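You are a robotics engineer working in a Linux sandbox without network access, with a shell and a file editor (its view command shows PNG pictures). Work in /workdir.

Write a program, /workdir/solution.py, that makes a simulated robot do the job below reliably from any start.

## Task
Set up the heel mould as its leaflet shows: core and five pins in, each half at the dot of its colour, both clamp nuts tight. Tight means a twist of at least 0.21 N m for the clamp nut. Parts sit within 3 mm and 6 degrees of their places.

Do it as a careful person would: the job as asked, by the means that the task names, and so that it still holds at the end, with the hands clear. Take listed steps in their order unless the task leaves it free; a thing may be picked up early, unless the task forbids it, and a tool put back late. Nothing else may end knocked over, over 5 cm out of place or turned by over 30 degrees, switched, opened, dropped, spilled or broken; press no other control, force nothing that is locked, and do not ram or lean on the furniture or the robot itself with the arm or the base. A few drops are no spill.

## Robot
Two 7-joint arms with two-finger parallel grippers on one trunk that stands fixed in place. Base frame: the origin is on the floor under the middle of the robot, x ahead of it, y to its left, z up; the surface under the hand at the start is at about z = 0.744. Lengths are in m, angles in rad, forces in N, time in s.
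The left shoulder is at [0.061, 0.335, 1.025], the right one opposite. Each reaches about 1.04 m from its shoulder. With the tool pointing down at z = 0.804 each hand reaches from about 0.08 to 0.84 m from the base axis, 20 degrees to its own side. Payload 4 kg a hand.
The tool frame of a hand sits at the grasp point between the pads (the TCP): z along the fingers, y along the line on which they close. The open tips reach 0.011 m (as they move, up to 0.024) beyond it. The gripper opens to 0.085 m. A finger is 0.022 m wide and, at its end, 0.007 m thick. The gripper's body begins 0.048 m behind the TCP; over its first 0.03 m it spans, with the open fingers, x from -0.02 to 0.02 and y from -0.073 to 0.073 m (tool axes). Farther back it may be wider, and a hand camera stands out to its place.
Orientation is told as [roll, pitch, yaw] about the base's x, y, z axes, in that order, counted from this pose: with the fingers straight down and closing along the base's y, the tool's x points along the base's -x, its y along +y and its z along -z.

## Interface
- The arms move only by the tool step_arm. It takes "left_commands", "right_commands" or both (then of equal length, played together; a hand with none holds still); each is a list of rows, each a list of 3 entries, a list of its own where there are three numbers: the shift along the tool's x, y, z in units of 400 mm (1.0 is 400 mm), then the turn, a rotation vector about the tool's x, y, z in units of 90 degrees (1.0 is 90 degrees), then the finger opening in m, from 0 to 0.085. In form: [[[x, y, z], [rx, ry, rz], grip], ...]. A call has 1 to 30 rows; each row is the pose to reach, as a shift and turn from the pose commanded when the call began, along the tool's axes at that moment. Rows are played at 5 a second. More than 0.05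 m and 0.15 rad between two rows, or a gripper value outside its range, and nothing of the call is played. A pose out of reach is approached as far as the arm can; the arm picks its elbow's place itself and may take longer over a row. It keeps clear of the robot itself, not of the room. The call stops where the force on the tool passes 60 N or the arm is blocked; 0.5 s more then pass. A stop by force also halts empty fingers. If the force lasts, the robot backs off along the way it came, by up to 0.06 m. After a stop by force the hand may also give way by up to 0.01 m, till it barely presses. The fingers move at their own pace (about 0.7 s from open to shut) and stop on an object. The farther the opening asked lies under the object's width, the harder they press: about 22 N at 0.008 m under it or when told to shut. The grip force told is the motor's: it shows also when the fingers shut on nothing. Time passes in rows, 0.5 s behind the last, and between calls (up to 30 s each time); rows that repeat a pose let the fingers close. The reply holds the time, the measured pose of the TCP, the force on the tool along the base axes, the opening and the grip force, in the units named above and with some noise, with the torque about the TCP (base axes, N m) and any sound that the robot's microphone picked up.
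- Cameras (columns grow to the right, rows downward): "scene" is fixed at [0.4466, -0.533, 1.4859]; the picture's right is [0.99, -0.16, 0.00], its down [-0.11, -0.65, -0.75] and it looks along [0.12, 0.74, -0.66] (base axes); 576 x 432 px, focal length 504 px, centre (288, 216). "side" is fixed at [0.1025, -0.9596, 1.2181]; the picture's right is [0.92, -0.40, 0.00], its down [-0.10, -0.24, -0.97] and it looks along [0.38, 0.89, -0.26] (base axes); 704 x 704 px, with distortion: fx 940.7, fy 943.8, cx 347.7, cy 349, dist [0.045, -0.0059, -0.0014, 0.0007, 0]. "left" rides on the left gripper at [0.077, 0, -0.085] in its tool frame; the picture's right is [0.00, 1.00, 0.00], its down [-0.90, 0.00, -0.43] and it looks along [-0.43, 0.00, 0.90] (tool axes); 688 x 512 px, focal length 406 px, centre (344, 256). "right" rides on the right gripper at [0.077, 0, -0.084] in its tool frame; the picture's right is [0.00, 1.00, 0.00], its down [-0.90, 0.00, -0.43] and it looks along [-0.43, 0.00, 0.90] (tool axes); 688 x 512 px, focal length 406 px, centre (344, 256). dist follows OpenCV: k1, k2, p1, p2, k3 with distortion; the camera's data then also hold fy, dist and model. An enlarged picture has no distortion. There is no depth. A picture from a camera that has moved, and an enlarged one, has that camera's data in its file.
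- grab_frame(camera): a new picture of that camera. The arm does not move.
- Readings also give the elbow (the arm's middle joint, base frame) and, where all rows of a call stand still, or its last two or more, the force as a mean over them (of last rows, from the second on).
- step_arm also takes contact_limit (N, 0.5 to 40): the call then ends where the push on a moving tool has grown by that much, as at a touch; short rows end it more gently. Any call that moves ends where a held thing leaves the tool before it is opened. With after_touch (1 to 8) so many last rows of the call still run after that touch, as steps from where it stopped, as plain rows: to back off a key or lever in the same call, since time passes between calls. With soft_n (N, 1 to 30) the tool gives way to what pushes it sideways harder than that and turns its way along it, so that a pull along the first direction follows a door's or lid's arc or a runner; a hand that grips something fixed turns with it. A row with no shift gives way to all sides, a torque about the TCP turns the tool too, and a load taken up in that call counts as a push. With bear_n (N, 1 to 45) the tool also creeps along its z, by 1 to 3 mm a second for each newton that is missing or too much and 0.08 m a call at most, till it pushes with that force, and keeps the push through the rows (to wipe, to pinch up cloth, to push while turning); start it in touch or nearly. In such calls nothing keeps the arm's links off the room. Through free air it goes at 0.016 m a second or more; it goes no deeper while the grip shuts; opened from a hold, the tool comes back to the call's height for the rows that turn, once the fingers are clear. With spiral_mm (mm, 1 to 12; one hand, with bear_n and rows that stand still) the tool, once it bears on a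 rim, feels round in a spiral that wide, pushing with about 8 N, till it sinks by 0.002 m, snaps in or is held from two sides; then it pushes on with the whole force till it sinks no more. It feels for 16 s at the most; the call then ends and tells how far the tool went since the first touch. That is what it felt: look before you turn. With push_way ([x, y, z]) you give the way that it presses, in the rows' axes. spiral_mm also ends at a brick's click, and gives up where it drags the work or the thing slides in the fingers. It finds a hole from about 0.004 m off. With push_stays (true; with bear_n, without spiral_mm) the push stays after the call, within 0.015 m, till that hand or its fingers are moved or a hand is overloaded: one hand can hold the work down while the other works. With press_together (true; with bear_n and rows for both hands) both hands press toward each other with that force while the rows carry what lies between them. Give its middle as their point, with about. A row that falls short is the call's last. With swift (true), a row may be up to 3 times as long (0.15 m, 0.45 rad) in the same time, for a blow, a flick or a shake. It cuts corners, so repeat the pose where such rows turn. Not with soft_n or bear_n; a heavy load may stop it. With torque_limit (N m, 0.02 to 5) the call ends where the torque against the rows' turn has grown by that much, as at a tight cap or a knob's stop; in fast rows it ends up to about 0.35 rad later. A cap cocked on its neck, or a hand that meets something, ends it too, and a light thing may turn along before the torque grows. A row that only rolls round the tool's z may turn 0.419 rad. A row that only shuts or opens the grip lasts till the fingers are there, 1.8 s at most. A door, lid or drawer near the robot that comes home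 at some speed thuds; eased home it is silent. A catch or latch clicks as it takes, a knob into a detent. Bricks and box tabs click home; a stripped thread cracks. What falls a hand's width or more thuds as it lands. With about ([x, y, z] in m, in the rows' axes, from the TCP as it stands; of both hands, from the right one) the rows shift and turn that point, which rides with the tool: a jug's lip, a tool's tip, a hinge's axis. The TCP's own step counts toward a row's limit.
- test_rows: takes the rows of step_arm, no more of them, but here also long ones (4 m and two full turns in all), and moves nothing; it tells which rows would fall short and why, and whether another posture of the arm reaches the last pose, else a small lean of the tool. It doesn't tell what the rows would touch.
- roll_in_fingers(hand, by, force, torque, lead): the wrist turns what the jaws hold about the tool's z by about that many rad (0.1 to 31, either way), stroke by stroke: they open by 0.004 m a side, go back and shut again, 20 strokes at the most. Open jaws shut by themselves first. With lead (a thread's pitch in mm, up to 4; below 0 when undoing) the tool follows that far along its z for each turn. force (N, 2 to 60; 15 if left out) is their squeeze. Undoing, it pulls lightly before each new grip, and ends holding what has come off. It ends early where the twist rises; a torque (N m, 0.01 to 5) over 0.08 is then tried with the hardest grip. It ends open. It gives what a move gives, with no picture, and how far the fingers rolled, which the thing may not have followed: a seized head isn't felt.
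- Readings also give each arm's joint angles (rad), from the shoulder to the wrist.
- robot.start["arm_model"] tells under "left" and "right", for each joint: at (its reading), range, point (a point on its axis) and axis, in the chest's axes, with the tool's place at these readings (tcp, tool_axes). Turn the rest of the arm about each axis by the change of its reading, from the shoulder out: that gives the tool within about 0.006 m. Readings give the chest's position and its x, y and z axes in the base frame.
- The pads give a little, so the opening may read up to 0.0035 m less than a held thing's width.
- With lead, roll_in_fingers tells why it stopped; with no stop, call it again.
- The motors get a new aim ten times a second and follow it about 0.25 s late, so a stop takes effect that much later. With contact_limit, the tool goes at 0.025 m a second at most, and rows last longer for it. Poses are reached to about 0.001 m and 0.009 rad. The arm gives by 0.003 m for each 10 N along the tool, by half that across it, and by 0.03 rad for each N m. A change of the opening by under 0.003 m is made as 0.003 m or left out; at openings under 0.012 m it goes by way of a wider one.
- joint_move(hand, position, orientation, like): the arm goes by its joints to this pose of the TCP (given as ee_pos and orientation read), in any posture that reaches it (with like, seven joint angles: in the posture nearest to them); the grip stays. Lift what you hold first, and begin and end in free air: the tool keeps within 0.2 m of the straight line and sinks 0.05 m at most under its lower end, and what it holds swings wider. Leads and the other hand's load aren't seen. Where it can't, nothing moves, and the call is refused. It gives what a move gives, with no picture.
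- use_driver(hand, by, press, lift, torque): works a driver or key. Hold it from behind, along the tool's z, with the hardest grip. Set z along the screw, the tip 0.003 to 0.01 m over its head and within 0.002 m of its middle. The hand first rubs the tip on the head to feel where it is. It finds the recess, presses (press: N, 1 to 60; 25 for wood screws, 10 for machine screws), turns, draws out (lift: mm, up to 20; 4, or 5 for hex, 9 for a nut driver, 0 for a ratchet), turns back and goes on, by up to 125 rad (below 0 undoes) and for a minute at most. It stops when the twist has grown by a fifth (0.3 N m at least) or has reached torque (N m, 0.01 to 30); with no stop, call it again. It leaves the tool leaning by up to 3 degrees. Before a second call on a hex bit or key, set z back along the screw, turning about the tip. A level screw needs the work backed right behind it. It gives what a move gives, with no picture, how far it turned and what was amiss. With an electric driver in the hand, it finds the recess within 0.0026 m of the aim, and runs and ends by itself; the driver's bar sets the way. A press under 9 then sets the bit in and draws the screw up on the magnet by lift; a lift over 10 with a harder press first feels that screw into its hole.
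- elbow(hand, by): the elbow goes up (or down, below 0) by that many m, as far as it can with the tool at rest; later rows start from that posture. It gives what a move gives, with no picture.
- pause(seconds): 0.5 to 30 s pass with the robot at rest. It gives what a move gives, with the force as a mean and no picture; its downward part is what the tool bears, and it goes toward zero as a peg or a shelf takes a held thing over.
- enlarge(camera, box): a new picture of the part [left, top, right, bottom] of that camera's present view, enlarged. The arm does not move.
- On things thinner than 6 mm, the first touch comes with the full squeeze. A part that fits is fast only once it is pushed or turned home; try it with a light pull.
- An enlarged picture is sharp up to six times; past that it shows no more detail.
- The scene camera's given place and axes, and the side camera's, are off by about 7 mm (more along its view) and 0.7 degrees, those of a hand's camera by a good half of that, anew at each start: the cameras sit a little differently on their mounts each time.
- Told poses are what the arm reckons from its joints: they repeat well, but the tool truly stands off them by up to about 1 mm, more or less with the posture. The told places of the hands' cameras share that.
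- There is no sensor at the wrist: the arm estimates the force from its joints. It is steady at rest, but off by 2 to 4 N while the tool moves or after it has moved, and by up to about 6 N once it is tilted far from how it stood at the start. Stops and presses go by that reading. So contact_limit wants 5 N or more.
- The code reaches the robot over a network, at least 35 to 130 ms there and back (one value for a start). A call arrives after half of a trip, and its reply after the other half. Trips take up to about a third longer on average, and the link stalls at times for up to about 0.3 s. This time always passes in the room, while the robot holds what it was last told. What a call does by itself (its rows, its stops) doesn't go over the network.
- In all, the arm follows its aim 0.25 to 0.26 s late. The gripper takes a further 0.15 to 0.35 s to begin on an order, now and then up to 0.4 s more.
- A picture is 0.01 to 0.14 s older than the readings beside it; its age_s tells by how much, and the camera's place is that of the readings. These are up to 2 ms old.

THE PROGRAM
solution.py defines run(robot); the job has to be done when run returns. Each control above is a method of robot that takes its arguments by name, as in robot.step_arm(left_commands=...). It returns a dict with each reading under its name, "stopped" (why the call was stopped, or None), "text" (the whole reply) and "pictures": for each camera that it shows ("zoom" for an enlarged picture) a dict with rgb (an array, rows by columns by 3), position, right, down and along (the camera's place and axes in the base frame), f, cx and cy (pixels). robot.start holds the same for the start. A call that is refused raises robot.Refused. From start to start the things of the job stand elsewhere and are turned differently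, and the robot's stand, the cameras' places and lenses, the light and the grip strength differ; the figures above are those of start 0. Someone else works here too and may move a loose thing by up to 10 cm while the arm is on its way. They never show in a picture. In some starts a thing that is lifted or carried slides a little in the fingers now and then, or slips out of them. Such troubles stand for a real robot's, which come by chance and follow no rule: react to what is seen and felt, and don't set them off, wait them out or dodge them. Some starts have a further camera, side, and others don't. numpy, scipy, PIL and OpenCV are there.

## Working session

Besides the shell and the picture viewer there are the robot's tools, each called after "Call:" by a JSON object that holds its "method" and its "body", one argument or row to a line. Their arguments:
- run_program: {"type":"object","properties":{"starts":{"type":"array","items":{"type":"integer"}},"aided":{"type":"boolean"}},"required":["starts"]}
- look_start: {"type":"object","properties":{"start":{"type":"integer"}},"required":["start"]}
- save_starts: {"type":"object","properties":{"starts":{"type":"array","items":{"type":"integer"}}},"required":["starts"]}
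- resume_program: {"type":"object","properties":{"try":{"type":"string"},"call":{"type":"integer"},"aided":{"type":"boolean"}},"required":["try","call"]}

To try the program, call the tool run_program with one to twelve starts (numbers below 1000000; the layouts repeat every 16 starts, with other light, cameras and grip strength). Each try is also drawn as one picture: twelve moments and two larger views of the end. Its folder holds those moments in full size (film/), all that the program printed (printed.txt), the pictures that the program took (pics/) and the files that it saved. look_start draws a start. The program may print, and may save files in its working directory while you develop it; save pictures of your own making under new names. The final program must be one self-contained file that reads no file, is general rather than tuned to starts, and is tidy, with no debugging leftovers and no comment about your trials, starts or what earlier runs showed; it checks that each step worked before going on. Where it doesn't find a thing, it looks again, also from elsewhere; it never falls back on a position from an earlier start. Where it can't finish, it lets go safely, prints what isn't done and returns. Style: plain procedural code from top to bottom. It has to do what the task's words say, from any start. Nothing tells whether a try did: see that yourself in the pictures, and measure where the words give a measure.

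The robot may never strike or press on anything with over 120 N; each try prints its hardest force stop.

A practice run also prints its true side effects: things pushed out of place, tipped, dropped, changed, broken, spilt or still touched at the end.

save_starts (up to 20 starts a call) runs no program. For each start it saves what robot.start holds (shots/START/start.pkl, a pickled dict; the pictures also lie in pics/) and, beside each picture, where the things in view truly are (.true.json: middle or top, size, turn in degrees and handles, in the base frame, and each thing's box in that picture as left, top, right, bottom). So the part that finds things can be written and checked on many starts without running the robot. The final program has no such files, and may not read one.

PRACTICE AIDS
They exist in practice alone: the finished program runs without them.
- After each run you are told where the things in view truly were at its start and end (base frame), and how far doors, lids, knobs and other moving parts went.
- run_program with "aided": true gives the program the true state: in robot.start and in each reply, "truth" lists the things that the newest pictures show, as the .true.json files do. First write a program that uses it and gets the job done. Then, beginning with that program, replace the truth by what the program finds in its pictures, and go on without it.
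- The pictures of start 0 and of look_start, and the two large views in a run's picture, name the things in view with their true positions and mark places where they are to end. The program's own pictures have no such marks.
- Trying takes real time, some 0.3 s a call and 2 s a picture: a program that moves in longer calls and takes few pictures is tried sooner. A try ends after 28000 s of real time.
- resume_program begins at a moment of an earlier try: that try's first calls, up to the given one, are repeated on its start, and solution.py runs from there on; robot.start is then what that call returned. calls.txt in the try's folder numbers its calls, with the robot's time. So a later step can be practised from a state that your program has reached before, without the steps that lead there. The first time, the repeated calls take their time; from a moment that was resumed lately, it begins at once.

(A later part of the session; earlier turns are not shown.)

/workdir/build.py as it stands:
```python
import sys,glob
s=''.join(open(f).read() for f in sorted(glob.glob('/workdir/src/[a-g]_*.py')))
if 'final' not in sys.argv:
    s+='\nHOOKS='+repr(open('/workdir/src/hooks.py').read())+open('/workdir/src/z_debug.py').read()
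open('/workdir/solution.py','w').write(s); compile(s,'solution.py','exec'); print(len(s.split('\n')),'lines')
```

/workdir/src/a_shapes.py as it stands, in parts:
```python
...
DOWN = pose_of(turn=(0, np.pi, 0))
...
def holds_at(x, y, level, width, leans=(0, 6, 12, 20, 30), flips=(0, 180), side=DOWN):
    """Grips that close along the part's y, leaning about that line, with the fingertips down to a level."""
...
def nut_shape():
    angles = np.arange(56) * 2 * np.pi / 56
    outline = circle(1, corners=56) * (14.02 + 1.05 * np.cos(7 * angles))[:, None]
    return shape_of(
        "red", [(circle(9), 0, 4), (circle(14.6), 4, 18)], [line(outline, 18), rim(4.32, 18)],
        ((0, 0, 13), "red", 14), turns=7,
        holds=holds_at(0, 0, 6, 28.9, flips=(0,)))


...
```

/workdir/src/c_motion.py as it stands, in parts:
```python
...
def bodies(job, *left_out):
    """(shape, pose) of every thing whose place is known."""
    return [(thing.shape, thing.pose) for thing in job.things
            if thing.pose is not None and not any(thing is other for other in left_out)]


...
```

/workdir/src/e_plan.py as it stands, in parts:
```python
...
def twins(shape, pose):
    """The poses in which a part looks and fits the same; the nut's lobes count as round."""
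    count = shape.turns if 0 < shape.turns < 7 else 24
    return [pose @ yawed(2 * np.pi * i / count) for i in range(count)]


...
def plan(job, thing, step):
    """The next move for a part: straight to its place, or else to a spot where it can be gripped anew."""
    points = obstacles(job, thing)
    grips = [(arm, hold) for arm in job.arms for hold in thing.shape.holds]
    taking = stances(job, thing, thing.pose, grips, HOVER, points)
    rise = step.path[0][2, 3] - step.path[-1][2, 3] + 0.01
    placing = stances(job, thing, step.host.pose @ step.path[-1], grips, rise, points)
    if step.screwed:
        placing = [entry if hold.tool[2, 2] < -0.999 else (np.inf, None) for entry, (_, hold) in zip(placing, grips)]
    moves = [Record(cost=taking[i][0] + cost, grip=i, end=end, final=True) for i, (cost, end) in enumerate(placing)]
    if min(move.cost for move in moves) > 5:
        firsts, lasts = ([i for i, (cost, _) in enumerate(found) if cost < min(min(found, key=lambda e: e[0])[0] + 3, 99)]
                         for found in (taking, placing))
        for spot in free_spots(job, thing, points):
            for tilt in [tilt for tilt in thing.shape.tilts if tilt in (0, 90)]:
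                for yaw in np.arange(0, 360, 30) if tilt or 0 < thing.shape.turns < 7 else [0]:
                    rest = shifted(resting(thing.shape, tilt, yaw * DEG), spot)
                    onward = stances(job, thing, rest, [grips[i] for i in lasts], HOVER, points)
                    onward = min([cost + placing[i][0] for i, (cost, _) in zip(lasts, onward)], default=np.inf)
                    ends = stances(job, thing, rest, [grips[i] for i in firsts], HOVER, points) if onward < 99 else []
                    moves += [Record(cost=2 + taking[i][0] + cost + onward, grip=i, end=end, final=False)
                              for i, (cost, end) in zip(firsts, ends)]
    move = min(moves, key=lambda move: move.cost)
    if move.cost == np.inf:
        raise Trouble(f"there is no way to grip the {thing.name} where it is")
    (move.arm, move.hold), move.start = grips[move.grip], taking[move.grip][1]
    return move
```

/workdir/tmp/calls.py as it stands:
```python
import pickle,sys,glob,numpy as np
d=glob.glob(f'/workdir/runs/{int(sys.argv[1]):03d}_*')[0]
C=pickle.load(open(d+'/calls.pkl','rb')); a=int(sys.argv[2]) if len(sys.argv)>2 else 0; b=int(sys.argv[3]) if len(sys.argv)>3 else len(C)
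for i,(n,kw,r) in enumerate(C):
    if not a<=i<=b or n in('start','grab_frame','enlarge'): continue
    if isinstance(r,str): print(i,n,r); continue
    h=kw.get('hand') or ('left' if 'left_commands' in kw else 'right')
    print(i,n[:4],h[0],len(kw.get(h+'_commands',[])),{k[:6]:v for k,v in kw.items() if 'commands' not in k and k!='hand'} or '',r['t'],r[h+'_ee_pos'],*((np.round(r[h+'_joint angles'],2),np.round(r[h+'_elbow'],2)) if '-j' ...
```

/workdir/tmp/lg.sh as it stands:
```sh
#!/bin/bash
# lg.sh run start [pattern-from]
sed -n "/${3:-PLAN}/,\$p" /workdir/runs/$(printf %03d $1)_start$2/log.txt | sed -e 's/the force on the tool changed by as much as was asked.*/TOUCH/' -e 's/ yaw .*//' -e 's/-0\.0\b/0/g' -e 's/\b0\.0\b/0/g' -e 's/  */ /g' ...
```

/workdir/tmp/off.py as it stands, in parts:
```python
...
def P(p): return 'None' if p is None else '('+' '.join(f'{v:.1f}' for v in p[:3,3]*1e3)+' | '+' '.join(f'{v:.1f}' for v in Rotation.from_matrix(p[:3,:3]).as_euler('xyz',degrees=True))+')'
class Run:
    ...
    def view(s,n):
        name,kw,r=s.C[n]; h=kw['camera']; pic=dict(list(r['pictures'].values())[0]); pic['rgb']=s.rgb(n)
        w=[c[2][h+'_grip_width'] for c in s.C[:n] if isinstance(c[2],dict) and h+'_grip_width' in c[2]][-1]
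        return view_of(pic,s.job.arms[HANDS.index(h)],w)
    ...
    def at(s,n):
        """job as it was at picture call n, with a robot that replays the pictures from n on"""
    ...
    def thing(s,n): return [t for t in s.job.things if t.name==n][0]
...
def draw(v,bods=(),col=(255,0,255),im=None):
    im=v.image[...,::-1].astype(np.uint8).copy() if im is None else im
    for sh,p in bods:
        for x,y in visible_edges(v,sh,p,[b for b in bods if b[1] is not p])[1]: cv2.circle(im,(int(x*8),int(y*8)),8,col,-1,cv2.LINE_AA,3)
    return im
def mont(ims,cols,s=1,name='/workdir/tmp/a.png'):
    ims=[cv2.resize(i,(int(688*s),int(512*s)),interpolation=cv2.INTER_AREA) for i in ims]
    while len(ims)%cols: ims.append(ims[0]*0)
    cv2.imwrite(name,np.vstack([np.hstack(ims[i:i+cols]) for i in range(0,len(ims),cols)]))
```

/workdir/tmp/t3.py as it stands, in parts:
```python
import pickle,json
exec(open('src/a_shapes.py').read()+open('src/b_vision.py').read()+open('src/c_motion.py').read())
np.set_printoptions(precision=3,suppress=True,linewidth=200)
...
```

```bash
cd /workdir && tmp/lg.sh 11 4 PLAN 150
```

```text
[67 142s] PLAN core right final 0.5 (400.6 109.2 775.9 | 0 0 157.1) (561.3 -10.3 786.0 | 0 0 89.1)
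[71 152s] again core 0.82 (1.0 0.7 0 | 0 0 -0.2) err [ 1.2 -0.3 0.3] tilt 0
[74 159s] picked 0.0257 0.0257 20.9
[80 165s] load core 0.83 (0 0 -0.3 | 0 0.1 -0.2) err [ 0.3 -0.5 0.1] tilt 10
[81 167s] steered (-0.3 0.2 0.3 | 0.1 -0.3 0.2)
[82 171s] lowered (0.3 -0.2 0.5 | -0.2 0.1 0) [-0.5, -3.2, -0.8]
[88 174s] inspect core 0.89 (0.2 0.2 -0.1 | 0.1 0 0) err [ 0.3 -0.7 0.4] tilt 0
[88 174s] PLAN pin right final 0.6 (707.5 -66.6 788.2 | 0 0 66.8) (579.2 6.7 800.7 | 0 0 74.1)
[91 179s] again pin 0.94 (0 0.3 0 | 0 0 0) err [ 0.2 -0.5 0.4] tilt 0
[94 185s] picked 0.004 0.004 16.9
[99 188s] load pin 0.93 (-0.1 -0.5 -0.2 | -0.1 0.2 0) err [ 0.8 0. -0.6] tilt 0
[100 190s] steered (-0.4 0 -0.1 | 0.2 0.2 0.1)
[101 192s] lowered (-0.1 -0.3 0 | 0.2 0.2 0.1) [0.7, -1.3, 0.2]
[107 201s] pressed 0.1
[111 201s] inspect pin 0.98 (-0.3 0 -0.1 | -0.2 0.9 0) err [ 0.2 -0.3 0.4] tilt 0
[111 201s] PLAN pin right final 1.0 (703.4 -35.5 789.2 | 0 -6.0 66.8) (543.8 6.5 801.8 | 0 -6.0 74.1)
[114 205s] again pin 0.97 (0.2 0.3 0 | 0 0 0) err [ 0.5 -0.5 0.4] tilt 0
[117 212s] picked 0.004 0.004 17.2
[122 214s] load pin 1.0 (-0.2 -0.8 -0.5 | -0.2 0.8 0.1) err [ 0.5 -0.5 -0.3] tilt 0
[124 217s] steered (-0.3 0 0.3 | 0 0.1 0.1)
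[125 219s] lowered (-0.2 -0.2 0.6 | 0.1 0.3 0.1) [-0.2, -0.6, -1.1]
[131 228s] pressed 0.2
[135 228s] inspect pin 0.83 (-0.3 0.1 0.1 | -0.1 0.2 0) err [1. 0.3 0.4] tilt 1
[135 228s] PLAN pin right final 1.0 (699.6 -3.7 789.2 | 0 -6.0 66.8) (560.7 -36.0 801.8 | 0 -6.0 74.1)
[138 233s] again pin 1.0 (0.4 0.1 0 | 0 0 0) err [-0.1 0.3 0.4] tilt 0
[141 240s] picked 0.004 0.004 17.0
[146 242s] load pin 0.91 (0.3 0.3 -0.6 | -0.2 -0.1 0.1) err [0.5 0. 0.8] tilt 0
[147 244s] steered (0.3 -0.5 -0.8 | 0 0.1 0.2)
[148 246s] lowered (0.1 0 0.5 | 0 0 0.2) [0.7, 0.1, -0.9]
[154 256s] pressed -0.2
[158 256s] inspect pin 0.94 (0.2 -0.2 0.1 | 0 0.5 0) err [-0.1 -0.3 0.4] tilt 1
[158 256s] PLAN pin left final 0.9 (696.1 28.7 788.2 | 0 0 -68.2) (577.4 -25.0 800.7 | 0 0 -165.9)
[163 266s] again pin 0.96 (-0.9 0.4 0 | 0 0 0) err [0.1 0.7 0.3] tilt 0
[166 273s] picked 0.004 0.004 17.3
[171 277s] load pin 0.97 (-0.7 0 1.6 | -0.1 1.0 0) err [ 0.1 -1.1 -1.4] tilt 0
[172 279s] steered (0.2 0 -0.3 | 0.3 0.1 -0.3)
[173 281s] lowered (0.2 0.3 -0.5 | 0.3 0.1 -0.3) [0.3, 0.3, 2.4]
[179 290s] pressed -0.4
[183 290s] inspect pin 0.95 (0.1 -0.2 -0.4 | 0 0 0) err [ 0.4 -0. 0.4] tilt 1
[183 290s] PLAN pin left final 0.4 (692.3 60.5 788.2 | 0 0 -68.2) (544.8 -24.5 800.7 | 0 0 164.1)
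[186 297s] again pin 0.99 (-0.6 0 0 | 0 0 0) err [0.1 0. 0.3] tilt 0
[189 303s] picked 0.004 0.004 17.8
[194 308s] load pin 1.0 (0.5 -0.3 1.2 | 0 -0.8 0) err [ 0.3 -0. -0.4] tilt 1
[195 311s] steered (0.2 0.3 -0.1 | -0.2 0.1 0.1)
[196 312s] lowered (-0.1 0.3 -0.2 | -0.2 0 0.1) [1.0, 0.5, 1.6]
[202 322s] pressed -0.1
[206 322s] inspect pin 0.93 (0.1 0 -0.3 | 0.2 0.3 0) err [0.8 0.5 0.4] tilt 0
[206 322s] PLAN chase frame right final 0.6 (587.1 -188.6 764.3 | 0 0 -179.0) (607.5 -14.0 786.4 | 0 0 89.1)
[211 336s] again chase frame 0.95 (0.4 0.5 0 | 0 0 0.1) err [ 0.4 0.7 -0.2] tilt 0
[214 343s] picked 0.0116 0.0112 20.8
[217 347s] load chase frame 0.98 (0.3 0.1 0 | 0.8 0 0.2) err [ 0.1 -0.3 -0.2] tilt 1
[218 349s] steered (0.1 0.5 -0.4 | 0 -0.1 -0.1)
[220 358s] lowered (-0.3 -0.2 -0.2 | 0 0 -0.1) [-0.4, -0.8, -3.4]
[224 361s] inspect chase frame 0.99 (-0.2 -0.4 0 | 0.1 0 -0.1) err [ 0.3 -0.3 -0.1] tilt 0
[224 361s] PLAN red half left final 1.4 (480.4 221.2 777.6 | 0 0 -66.4) (528.2 -8.4 799.9 | 0 0 -90.9)
[229 371s] again red half 0.94 (-0.1 0.1 0 | 0 0 0.1) err [-0.3 -0.7 0.2] tilt 0
[232 377s] picked 0.0155 0.0155 20.1
[235 380s] load red half 0.95 (0.7 0.4 0.3 | -0.2 0.1 -0.8) err [-0.2 0.3 -0.6] tilt 0
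[238 384s] steered (0.6 0 0.9 | 0.2 0 0.1)
[239 387s] lowered (0.6 -0.4 0 | -0.1 -0.1 0.1) [0.9, 0.2, 0.2]
[243 390s] inspect red half 0.98 (0.5 -1.1 -0.3 | -0.1 0.1 0.2) err [1.4 1. 0.4] tilt 0
[243 390s] PLAN blue half left final 1.7 (729.4 177.7 777.7 | 0 0 -116.2) (593.7 -9.4 799.9 | 0 0 -90.9)
[245 394s] again blue half 0.92 (-0.2 0.3 0 | 0 0 -0.3) err [-0.4 -0.8 0.2] tilt 0
[248 400s] picked 0.0155 0.0155 21.3
[251 403s] load blue half 0.98 (0.6 0.6 0.2 | -0.3 0.2 0.9) err [ 0.8 -0.1 -0.7] tilt 0
[252 405s] steered (-0.4 -0.1 -0.4 | 0.1 0.1 0)
[253 410s] lowered (-0.4 0.1 -0.2 | 0.1 0.1 0) [0.7, 0, 1.1]
[257 413s] inspect blue half 0.96 (0 0.3 -0.4 | 0.3 0.1 -0.1) err [ 0.1 -0.6 0.4] tilt 0
[257 413s] PLAN top plate left final 0.5 (567.5 344.3 759.9 | 0 0 176.9) (561.3 -13.3 808.0 | 0 0 -90.9)
[260 420s] again top plate 1.0 (0.1 -0.1 0.1 | 0 0 0) err [-0.5 -0.7 0.4] tilt 0
[263 427s] picked 0.0581 0.0581 20.7
[266 433s] load top plate 0.97 (0.1 -0.7 0.8 | 0.2 -0.1 0.3) err [-0. -0.5 -0.4] tilt 0
[270 437s] steered (-0.6 0.2 -0.1 | 0.1 -0.3 0.3)
[271 442s] lowered (-0.1 -0.1 0.5 | 0.2 0.3 0.1) [0.1, 0.3, -1.1]
[275 445s] inspect top plate 0.87 (0.3 0.5 0 | -0.1 0 0.1) err [-0.7 -0.3 0.4] tilt 0
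[275 445s] PLAN sprue bush left final 0.4 (421.4 -15.1 776.7 | 0 0 -180.0) (561.8 -13.6 825.5 | 0 0 179.1)
[278 450s] again sprue bush 0.75 (0 0 0 | 0 0 0) err [-0.6 -0. -0.1] tilt 0
[281 457s] picked 0.0251 0.0251 21.1
[286 459s] load sprue bush 0.85 (0.4 0.1 -0.4 | 0.2 0.2 0) err [0.5 0.2 0.2] tilt 1
[288 462s] steered (-0.3 0 -1.2 | 0.1 -0.3 -0.1)
[289 465s] lowered (-0.1 0.3 0.2 | 0.1 -0.3 -0.1) [-0.3, 0, 0.6]
[295 468s] inspect sprue bush 0.8 (0 0.5 0.2 | -0.2 0 0) err [-0.2 0.4 -0.3] tilt 0
[295 468s] PLAN clamp nut left final 0.4 (370.6 -79.4 767.4 | 0 0 -2.5) (560.3 -78.3 841.8 | 0 0 179.1)
[298 476s] again clamp nut 1.0 (-0.4 0.1 0 | 0 0 15.1) err [0.2 0.7 0.1] tilt 0
[301 483s] TROUBLE the fingers didn't get the clamp nut
[306 489s] TRUE [([0.321, -0.05, 0.747], 0), ([0.381, -0.211, 0.747], 0), ([0.37, -0.08, 0.747], 0)]
[306 489s] PLAN clamp nut left final 0.3 (321.6 -49.5 767.6 | 0 0 -15.3) (560.3 -78.3 841.8 | 0 0 179.1)
[309 494s] TROUBLE the clamp nut isn't where it was
[313 497s] TRUE [([0.321, -0.05, 0.747], 0), ([0.381, -0.211, 0.747], 0), ([0.37, -0.08, 0.747], 0)]
[313 497s] PLAN clamp nut left final 0.3 (321.9 -49.4 767.5 | 0 0 -15.4) (560.3 -78.3 841.8 | 0 0 179.1)
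[316 501s] TROUBLE the clamp nut isn't where it was
[320 505s] TRUE [([0.321, -0.05, 0.747], 0), ([0.381, -0.211, 0.747], 0), ([0.37, -0.08, 0.747], 0)]
[320 505s] PLAN clamp nut left final 0.3 (321.6 -49.4 767.5 | 0 0 -15.3) (562.2 51.7 841.8 | 0 0 179.1)
[323 509s] TROUBLE the clamp nut isn't where it was
[327 512s] TRUE [([0.321, -0.05, 0.747], 0), ([0.381, -0.211, 0.747], 0), ([0.37, -0.08, 0.747], 0)]
[327 512s] PLAN clamp nut left final 0.3 (321.7 -49.4 767.6 | 0 0 -15.3) (562.2 51.7 841.8 | 0 0 179.1)
[330 516s] TROUBLE the clamp nut isn't where it was
[334 520s] TRUE [([0.321, -0.05, 0.747], 0), ([0.381, -0.211, 0.747], 0), ([0.37, -0.08, 0.747], 0)]
[334 520s] PLAN clamp nut left final 0.3 (321.7 -49.3 767.5 | 0 0 -15.3) (562.2 51.7 841.8 | 0 0 179.1)
[337 524s] TROUBLE the clamp nut isn't where it was
[341 527s] TRUE [([0.321, -0.05, 0.747], 0), ([0.381, -0.211, 0.747], 0), ([0.37, -0.08, 0.747], 0)]
[341 527s] cpu 32
```

```bash
cd /workdir && export OMP_NUM_THREADS=1 OPENBLAS_NUM_THREADS=1 && cat > tmp/t7.py <<'E'
exec(open('tmp/off.py').read())
r=Run(11,4); ims=[]
for n in (298,306,309,316):
    j=r.at(n); v=r.view(n); t=r.thing('clamp nut'); print(n,P(t.pose),t.score,P(v.tool@DOWN))
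    ims.append(draw(v,[(t.shape,t.pose)]))
mont(ims,2,0.7)
E
python3 tmp/t7.py
```

```text
298 (370.6 -79.4 738.1 | -0.0 -0.0 -2.5) 1.0 (369.7 -79.1 822.1 | 0.0 0.1 -2.5)
306 (370.2 -79.3 738.1 | -0.0 -0.0 12.6) 0 (370.1 -79.5 937.5 | -0.1 0.0 12.5)
309 (321.6 -49.5 738.2 | -0.0 0.0 -15.3) 1.0 (320.9 -49.2 822.1 | 0.2 0.1 -15.4)
316 (321.9 -49.4 738.2 | -0.0 0.0 -15.4) 1.0 (321.8 -49.3 822.2 | -0.0 -0.0 -15.4)
```

View /workdir/tmp/a.png

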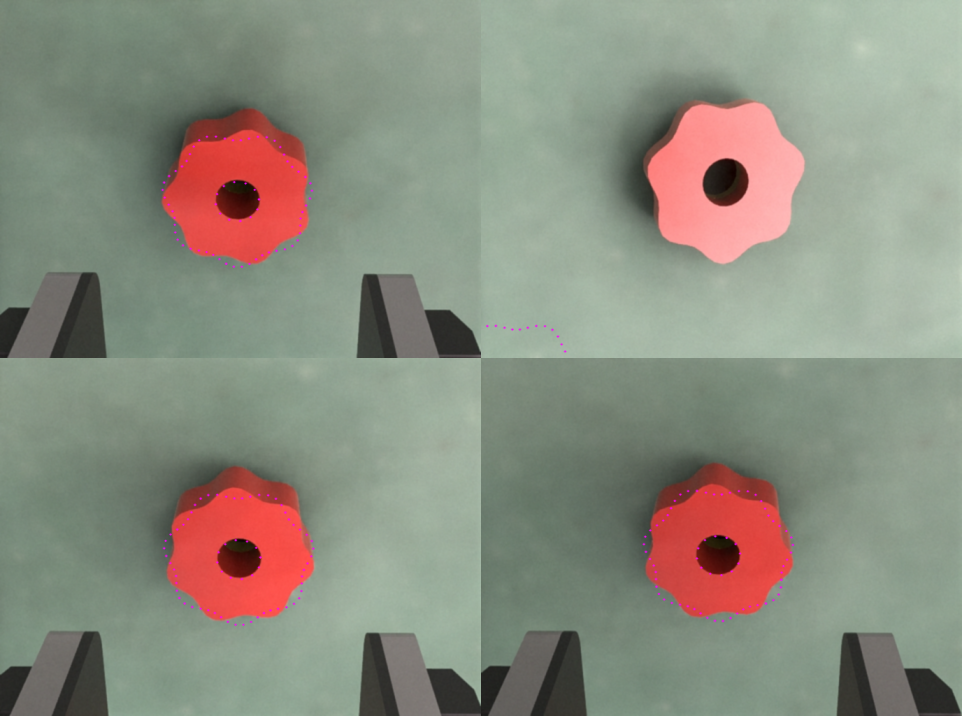

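```bash
cd /workdir && python3 - <<'E'
p='src/e_plan.py'; s=open(p).read()
s=s.replace('''    """The poses in which a part looks and fits the same; the nut's lobes count as round."""
    count = shape.turns if 0 < shape.turns < 7 else 24
''','''    """The poses in which a part looks and fits the same."""
    count = shape.turns or 24
''').replace("if tilt or 0 < thing.shape.turns < 7 else [0]","if tilt or thing.shape.turns else [0]")
open(p,'w').write(s)
p='src/a_shapes.py'; s=open(p).read()
s=s.replace("holds=holds_at(0, 0, 6, 28.9, flips=(0,))","holds=holds_at(0, 0, 6, 29.4)")
open(p,'w').write(s)
E
python3 build.py
```

```text
1331 lines
```

Call:
{"method": "run_program", "body": {
  "starts": [4],
  "aided": true
}}

```text
start 4: the program ran to its end; ended at 846 s after 352 calls; force stops 0; side effects: none; picture: runs/012_start4/film.png
truly, at the start (base frame, m): pocket core middle [0.4, 0.11, 0.751], turned -23.0 degrees; core pin middle [0.692, 0.061, 0.758], turned -83.0 degrees; core pin middle [0.696, 0.029, 0.758], turned -83.0 degrees; core pin middle [0.7, -0.003, 0.758], turned -83.0 degrees; core pin middle [0.703, -0.034, 0.758], turned -83.0 degrees; core pin middle [0.707, -0.066, 0.758], turned -83.0 degrees; chase frame middle [0.588, -0.235, 0.745], turned 1.0 degrees; red dot mould half middle [0.494, 0.223, 0.751], turned -66.0 degrees; blue dot mould half middle [0.717, 0.18, 0.751], turned -116.0 degrees; top plate middle [0.568, 0.345, 0.745], turned -3.0 degrees; sprue bush middle [0.422, -0.015, 0.751], turned -46.0 degrees; clamp nut middle [0.37, -0.08, 0.747], turned -90.0 degrees; clamp nut middle [0.381, -0.211, 0.747], turned -91.0 degrees; red block heel middle [0.495, -0.432, 0.761], turned -79.0 degrees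; gold trim plate middle [0.646, -0.364, 0.742], turned -76.0 degrees; bush stand middle [0.715, -0.125, 0.748], turned -91.0 degrees
truly, at the end (base frame, m): pocket core middle [0.562, -0.009, 0.761], turned -91.0 degrees; core pin middle [0.545, -0.025, 0.763], turned 149.0 degrees; core pin middle [0.577, -0.025, 0.763], turned 179.0 degrees; core pin middle [0.561, -0.035, 0.763], turned -76.0 degrees; core pin middle [0.544, 0.008, 0.763], turned -75.0 degrees; core pin middle [0.579, 0.007, 0.763], turned -75.0 degrees; chase frame middle [0.561, -0.013, 0.767], turned -91.0 degrees; red dot mould half middle [0.54, -0.013, 0.773], turned -91.0 degrees; blue dot mould half middle [0.581, -0.014, 0.773], turned -91.0 degrees; top plate middle [0.562, -0.014, 0.795], turned 89.0 degrees; sprue bush middle [0.562, -0.014, 0.801], turned -46.0 degrees; clamp nut middle [0.56, -0.078, 0.809], turned 8.0 degrees; clamp nut middle [0.562, 0.052, 0.815], turned -70.0 degrees; core pin rack middle [0.7, -0.002, 0.746], turned -83.0 degrees; bush stand middle [0.715, -0.125, 0.748], turned -91.0 degrees; mould leaflet middle [0.885, -0.086, 0.871], turned -84.0 degrees
```

```bash
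cd /workdir && tmp/lg.sh 12 4 "PLAN clamp" 450; grep -E "TROUBLE|stopped" runs/012_start4/log.txt | cut -c1-150
```

```text
[303 473s] PLAN clamp nut left final 0.4 (370.5 -79.2 767.6 | 0 0 -13.3) (560.4 -78.3 841.9 | 0 0 -168.0)
[306 481s] again clamp nut 1.0 (0.3 0.1 0 | 0 0 0.3) err [0.2 0.7 0.3] tilt 0
[309 488s] picked 0.029 0.029 20.5
[316 498s] load clamp nut 0.92 (0.6 -0.5 -0.4 | -0.2 0.6 -0.3) err [ 0. -0. 0.5] tilt 0
[317 500s] steered (0.2 -0.2 0.4 | 0.1 0.1 0)
[318 502s] lowered (-0.1 0.3 -0.7 | 0.1 0.2 0) [0.6, 0.7, 2.0]
[319 565s] < roll_in_fingers fingers rolled: 16.406 / strokes: 6 | None
[320 625s] < roll_in_fingers fingers rolled: 12.741 / strokes: 5 | None
[321 684s] < roll_in_fingers fingers rolled: 12.566 / strokes: 5 | None
[322 723s] < roll_in_fingers fingers rolled: 3.264 / strokes: 4 / stopped: the twist at the wrist rose to the torque asked for | the twist at the wrist rose to the torque asked for
[328 726s] inspect clamp nut 0.99 (0 0 -1.0 | -0.2 0.1 -4.3) err [ 0.4 -0.3 0.5] tilt 0
[328 726s] PLAN clamp nut right final 1.0 (381.3 -210.1 767.6 | 0 0 63.2) (562.3 51.6 841.9 | 0 0 166.3)
[334 741s] again clamp nut 1.0 (-0.5 -0.2 0 | 0 0 0) err [0.3 0.3 0.3] tilt 0
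[337 748s] picked 0.0297 0.0297 20.9
[342 752s] load clamp nut 0.99 (-0.2 0.2 -0.4 | 0.2 0.4 -0.2) err [ 0.4 0.2 -0.1] tilt 1
[343 754s] steered (0.4 0.1 0.5 | -0.2 -0.3 0.1)
[344 756s] lowered (0.2 -0.4 0.2 | 0.2 0.1 0.2) [-0.1, 0.4, -0.2]
[345 809s] < roll_in_fingers fingers rolled: 8.796 / strokes: 6 / stopped: it turns too hard, or the strokes slip, at about 0.22 N m | it turns too hard, or the strokes slip, at about 0.22 N m
[346 842s] < roll_in_fingers fingers rolled: 3.63 / strokes: 4 / stopped: the twist at the wrist rose to the torque asked for | the twist at the wrist rose to the torque asked for
[352 845s] inspect clamp nut 0.15 (0.2 -0.6 -0.5 | 0.6 0.3 0.2) err [ 0.3 -0.4 -5.5] tilt 0
[352 845s] cpu 30
[322 723s]   < roll_in_fingers fingers rolled: 3.264 / strokes: 4 / stopped: the twist at the wrist rose to the torque asked for | the twist at the wr
[345 809s]   < roll_in_fingers fingers rolled: 8.796 / strokes: 6 / stopped: it turns too hard, or the strokes slip, at about 0.22 N m | it turns too 
[346 842s]   < roll_in_fingers fingers rolled: 3.63 / strokes: 4 / stopped: the twist at the wrist rose to the torque asked for | the twist at the wri
```

```bash
cd /workdir && python3 tmp/calls.py 12 317 324; python3 tmp/calls.py 12 343 348;  python3 tmp/calls.py 12 317 324 -j; python3 tmp/calls.py 12 343 348 -j; cat > tmp/sh.py <<'E'
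exec(open('/workdir/tmp/off.py').read())
r=Run(int(sys.argv[1]),int(sys.argv[2])); ims=[]; s=0.6; cols=2; dr=False
for a in sys.argv[3:]:
    if a[0]=='s': s=float(a[1:]); continue
    if a[0]=='c': cols=int(a[1:]); continue
    if a=='d': dr=True; continue
    ns=[int(a)] if '-' not in a else [n for n in sorted(r.frames+r.zooms) if int(a.split('-')[0])<=n<=int(a.split('-')[1])]
    for n in ns:
        j=r.at(n); v=r.view(n); im=draw(v,bodies(j) if dr else []); cv2.putText(im,str(n),(5,25),0,0.9,(0,255,255),2); ims.append(im)
mont(ims,cols,s)
E
python3 tmp/sh.py 12 4 325 327 349 351 350 352
```

```text
317 step l 4 {'contac': 10.0} 500.3 [0.5602, -0.0786, 0.8462] [-0.003, -0.012, -2.929] F [-0.6, 1.4, 1.1] M [-0.08, 0.03, 0.24] w 0.029 20.7 
318 step l 4 {'contac': 10.0} 501.8 [0.5599, -0.0781, 0.8406] [-0.004, -0.014, -2.929] F [0.6, 0.7, 2.0] M [-0.07, 0.08, -0.02] w 0.029 20.8 
319 roll l 0 {'by': 31, 'force': 15, 'torque': 0.3, 'lead': 1.25} 565.2 [0.5603, -0.0782, 0.8371] [0.005, 0.014, -0.494] F [-0.2, 0.9, 1.0] M [-0.15, -0.11, 0.15] w 0.0439 0.0 
320 roll l 0 {'by': 31, 'force': 15, 'torque': 0.3, 'lead': 1.25} 624.6 [0.5597, -0.0785, 0.8345] [0.014, 0.018, -0.672] F [0.6, 2.4, 1.6] M [-0.42, 0.04, 0.0] w 0.0439 0.0 
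321 roll l 0 {'by': 31, 'force': 15, 'torque': 0.3, 'lead': 1.25} 683.9 [0.5602, -0.0786, 0.833] [0.016, 0.016, -0.682] F [1.3, 1.1, 1.7] M [-0.21, 0.04, 0.21] w 0.0439 0.0 
322 roll l 0 {'by': 31, 'force': 15, 'torque': 0.3, 'lead': 1.25} 722.9 [0.5603, -0.0786, 0.8319] [-0.009, -0.028, 2.016] F [-0.2, 0.0, 0.8] M [-0.1, -0.03, 0.2] w 0.0439 0.0 STOP
323 step l 2  724.3 [0.5603, -0.0787, 0.8319] [-0.009, -0.028, 2.016] F [-0.1, 0.0, 0.8] M [-0.12, -0.04, 0.21] w 0.0389 0.0 
324 step l 5  725.9 [0.5602, -0.079, 0.887] [-0.009, -0.026, 2.016] F [0.0, 0.5, -0.9] M [0.04, 0.06, -0.08] w 0.0389 0.1 
343 step r 4 {'contac': 10.0} 754.2 [0.5624, 0.0518, 0.8461] [-0.002, -0.007, 2.9] F [-0.3, 0.4, 0.6] M [0.04, 0.08, 0.14] w 0.0297 20.7 
344 step r 4 {'contac': 10.0} 755.6 [0.5625, 0.0525, 0.8413] [0.005, 0.0, 2.901] F [-0.1, 0.4, -0.2] M [0.17, 0.1, 0.11] w 0.0297 20.8 
345 roll r 0 {'by': 31, 'force': 15, 'torque': 0.3, 'lead': 1.25} 809.3 [0.5621, 0.0519, 0.8392] [0.002, -0.004, 2.515] F [-0.3, 0.5, -0.9] M [0.12, 0.07, -0.16] w 0.0449 0.1 STOP
346 roll r 0 {'by': 31, 'force': 15, 'torque': 0.3, 'lead': 1.25} 842.3 [0.5621, 0.0516, 0.8393] [0.004, -0.007, 1.915] F [0.9, 0.5, -0.6] M [0.12, 0.12, -0.11] w 0.0439 0.0 STOP
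347 step r 2  843.5 [0.5621, 0.0516, 0.8393] [0.004, -0.007, 1.915] F [0.9, 0.4, -0.6] M [0.13, 0.11, -0.11] w 0.0389 0.0 
348 step r 5  845.2 [0.5624, 0.0512, 0.8949] [0.002, -0.005, 1.914] F [0.1, 0.1, -1.1] M [0.2, 0.03, -0.14] w 0.0389 0.0 
317 step l 4 {'contac': 10.0} 500.3 [0.5602, -0.0786, 0.8462] [ 0.89  1.02  0.56  0.92 -0.5   1.32 -0.64] [0.29 0.05 1.24] 
318 step l 4 {'contac': 10.0} 501.8 [0.5599, -0.0781, 0.8406] [ 0.89  1.03  0.56  0.93 -0.5   1.31 -0.64] [0.29 0.05 1.24] 
319 roll l 0 {'by': 31, 'force': 15, 'torque': 0.3, 'lead': 1.25} 565.2 [0.5603, -0.0782, 0.8371] [ 0.47  1.08 -0.6   0.9   0.54  1.31  2.69] [0.39 0.17 1.23] 
320 roll l 0 {'by': 31, 'force': 15, 'torque': 0.3, 'lead': 1.25} 624.6 [0.5597, -0.0785, 0.8345] [ 0.46  1.09 -0.65  0.89  0.6   1.33  2.84] [0.39 0.17 1.22] 
321 roll l 0 {'by': 31, 'force': 15, 'torque': 0.3, 'lead': 1.25} 683.9 [0.5602, -0.0786, 0.833] [ 0.46  1.09 -0.66  0.9   0.61  1.32  2.84] [0.4  0.17 1.22] 
322 roll l 0 {'by': 31, 'force': 15, 'torque': 0.3, 'lead': 1.25} 722.9 [0.5603, -0.0786, 0.8319] [ 0.65  1.02 -0.13  0.9   0.13  1.25  0.37] [0.35 0.12 1.25] STOP
323 step l 2  724.3 [0.5603, -0.0787, 0.8319] [ 0.65  1.02 -0.13  0.9   0.13  1.25  0.37] [0.35 0.12 1.25] 
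324 step l 5  725.9 [0.5602, -0.079, 0.887] [ 0.65  0.97 -0.13  0.82  0.13  1.38  0.38] [0.34 0.13 1.26] 
343 step r 4 {'contac': 10.0} 754.2 [0.5624, 0.0518, 0.8461] [ 0.58  0.95 -0.15  1.01  0.13  1.2  -0.96] [ 0.35 -0.15  1.27] 
344 step r 4 {'contac': 10.0} 755.6 [0.5625, 0.0525, 0.8413] [ 0.59  0.96 -0.15  1.01  0.13  1.19 -0.96] [ 0.35 -0.14  1.27] 
345 roll r 0 {'by': 31, 'force': 15, 'torque': 0.3, 'lead': 1.25} 809.3 [0.5621, 0.0519, 0.8392] [ 0.68  0.95  0.08  1.02 -0.07  1.18 -1.23] [ 0.33 -0.12  1.27] STOP
346 roll r 0 {'by': 31, 'force': 15, 'torque': 0.3, 'lead': 1.25} 842.3 [0.5621, 0.0516, 0.8393] [ 0.74  0.95  0.24  1.03 -0.22  1.18 -1.75] [ 0.32 -0.1   1.27] STOP
347 step r 2  843.5 [0.5621, 0.0516, 0.8393] [ 0.74  0.95  0.24  1.03 -0.22  1.18 -1.75] [ 0.32 -0.1   1.27] 
348 step r 5  845.2 [0.5624, 0.0512, 0.8949] [ 0.74  0.9   0.25  0.96 -0.21  1.31 -1.76] [ 0.31 -0.11  1.29] 
```

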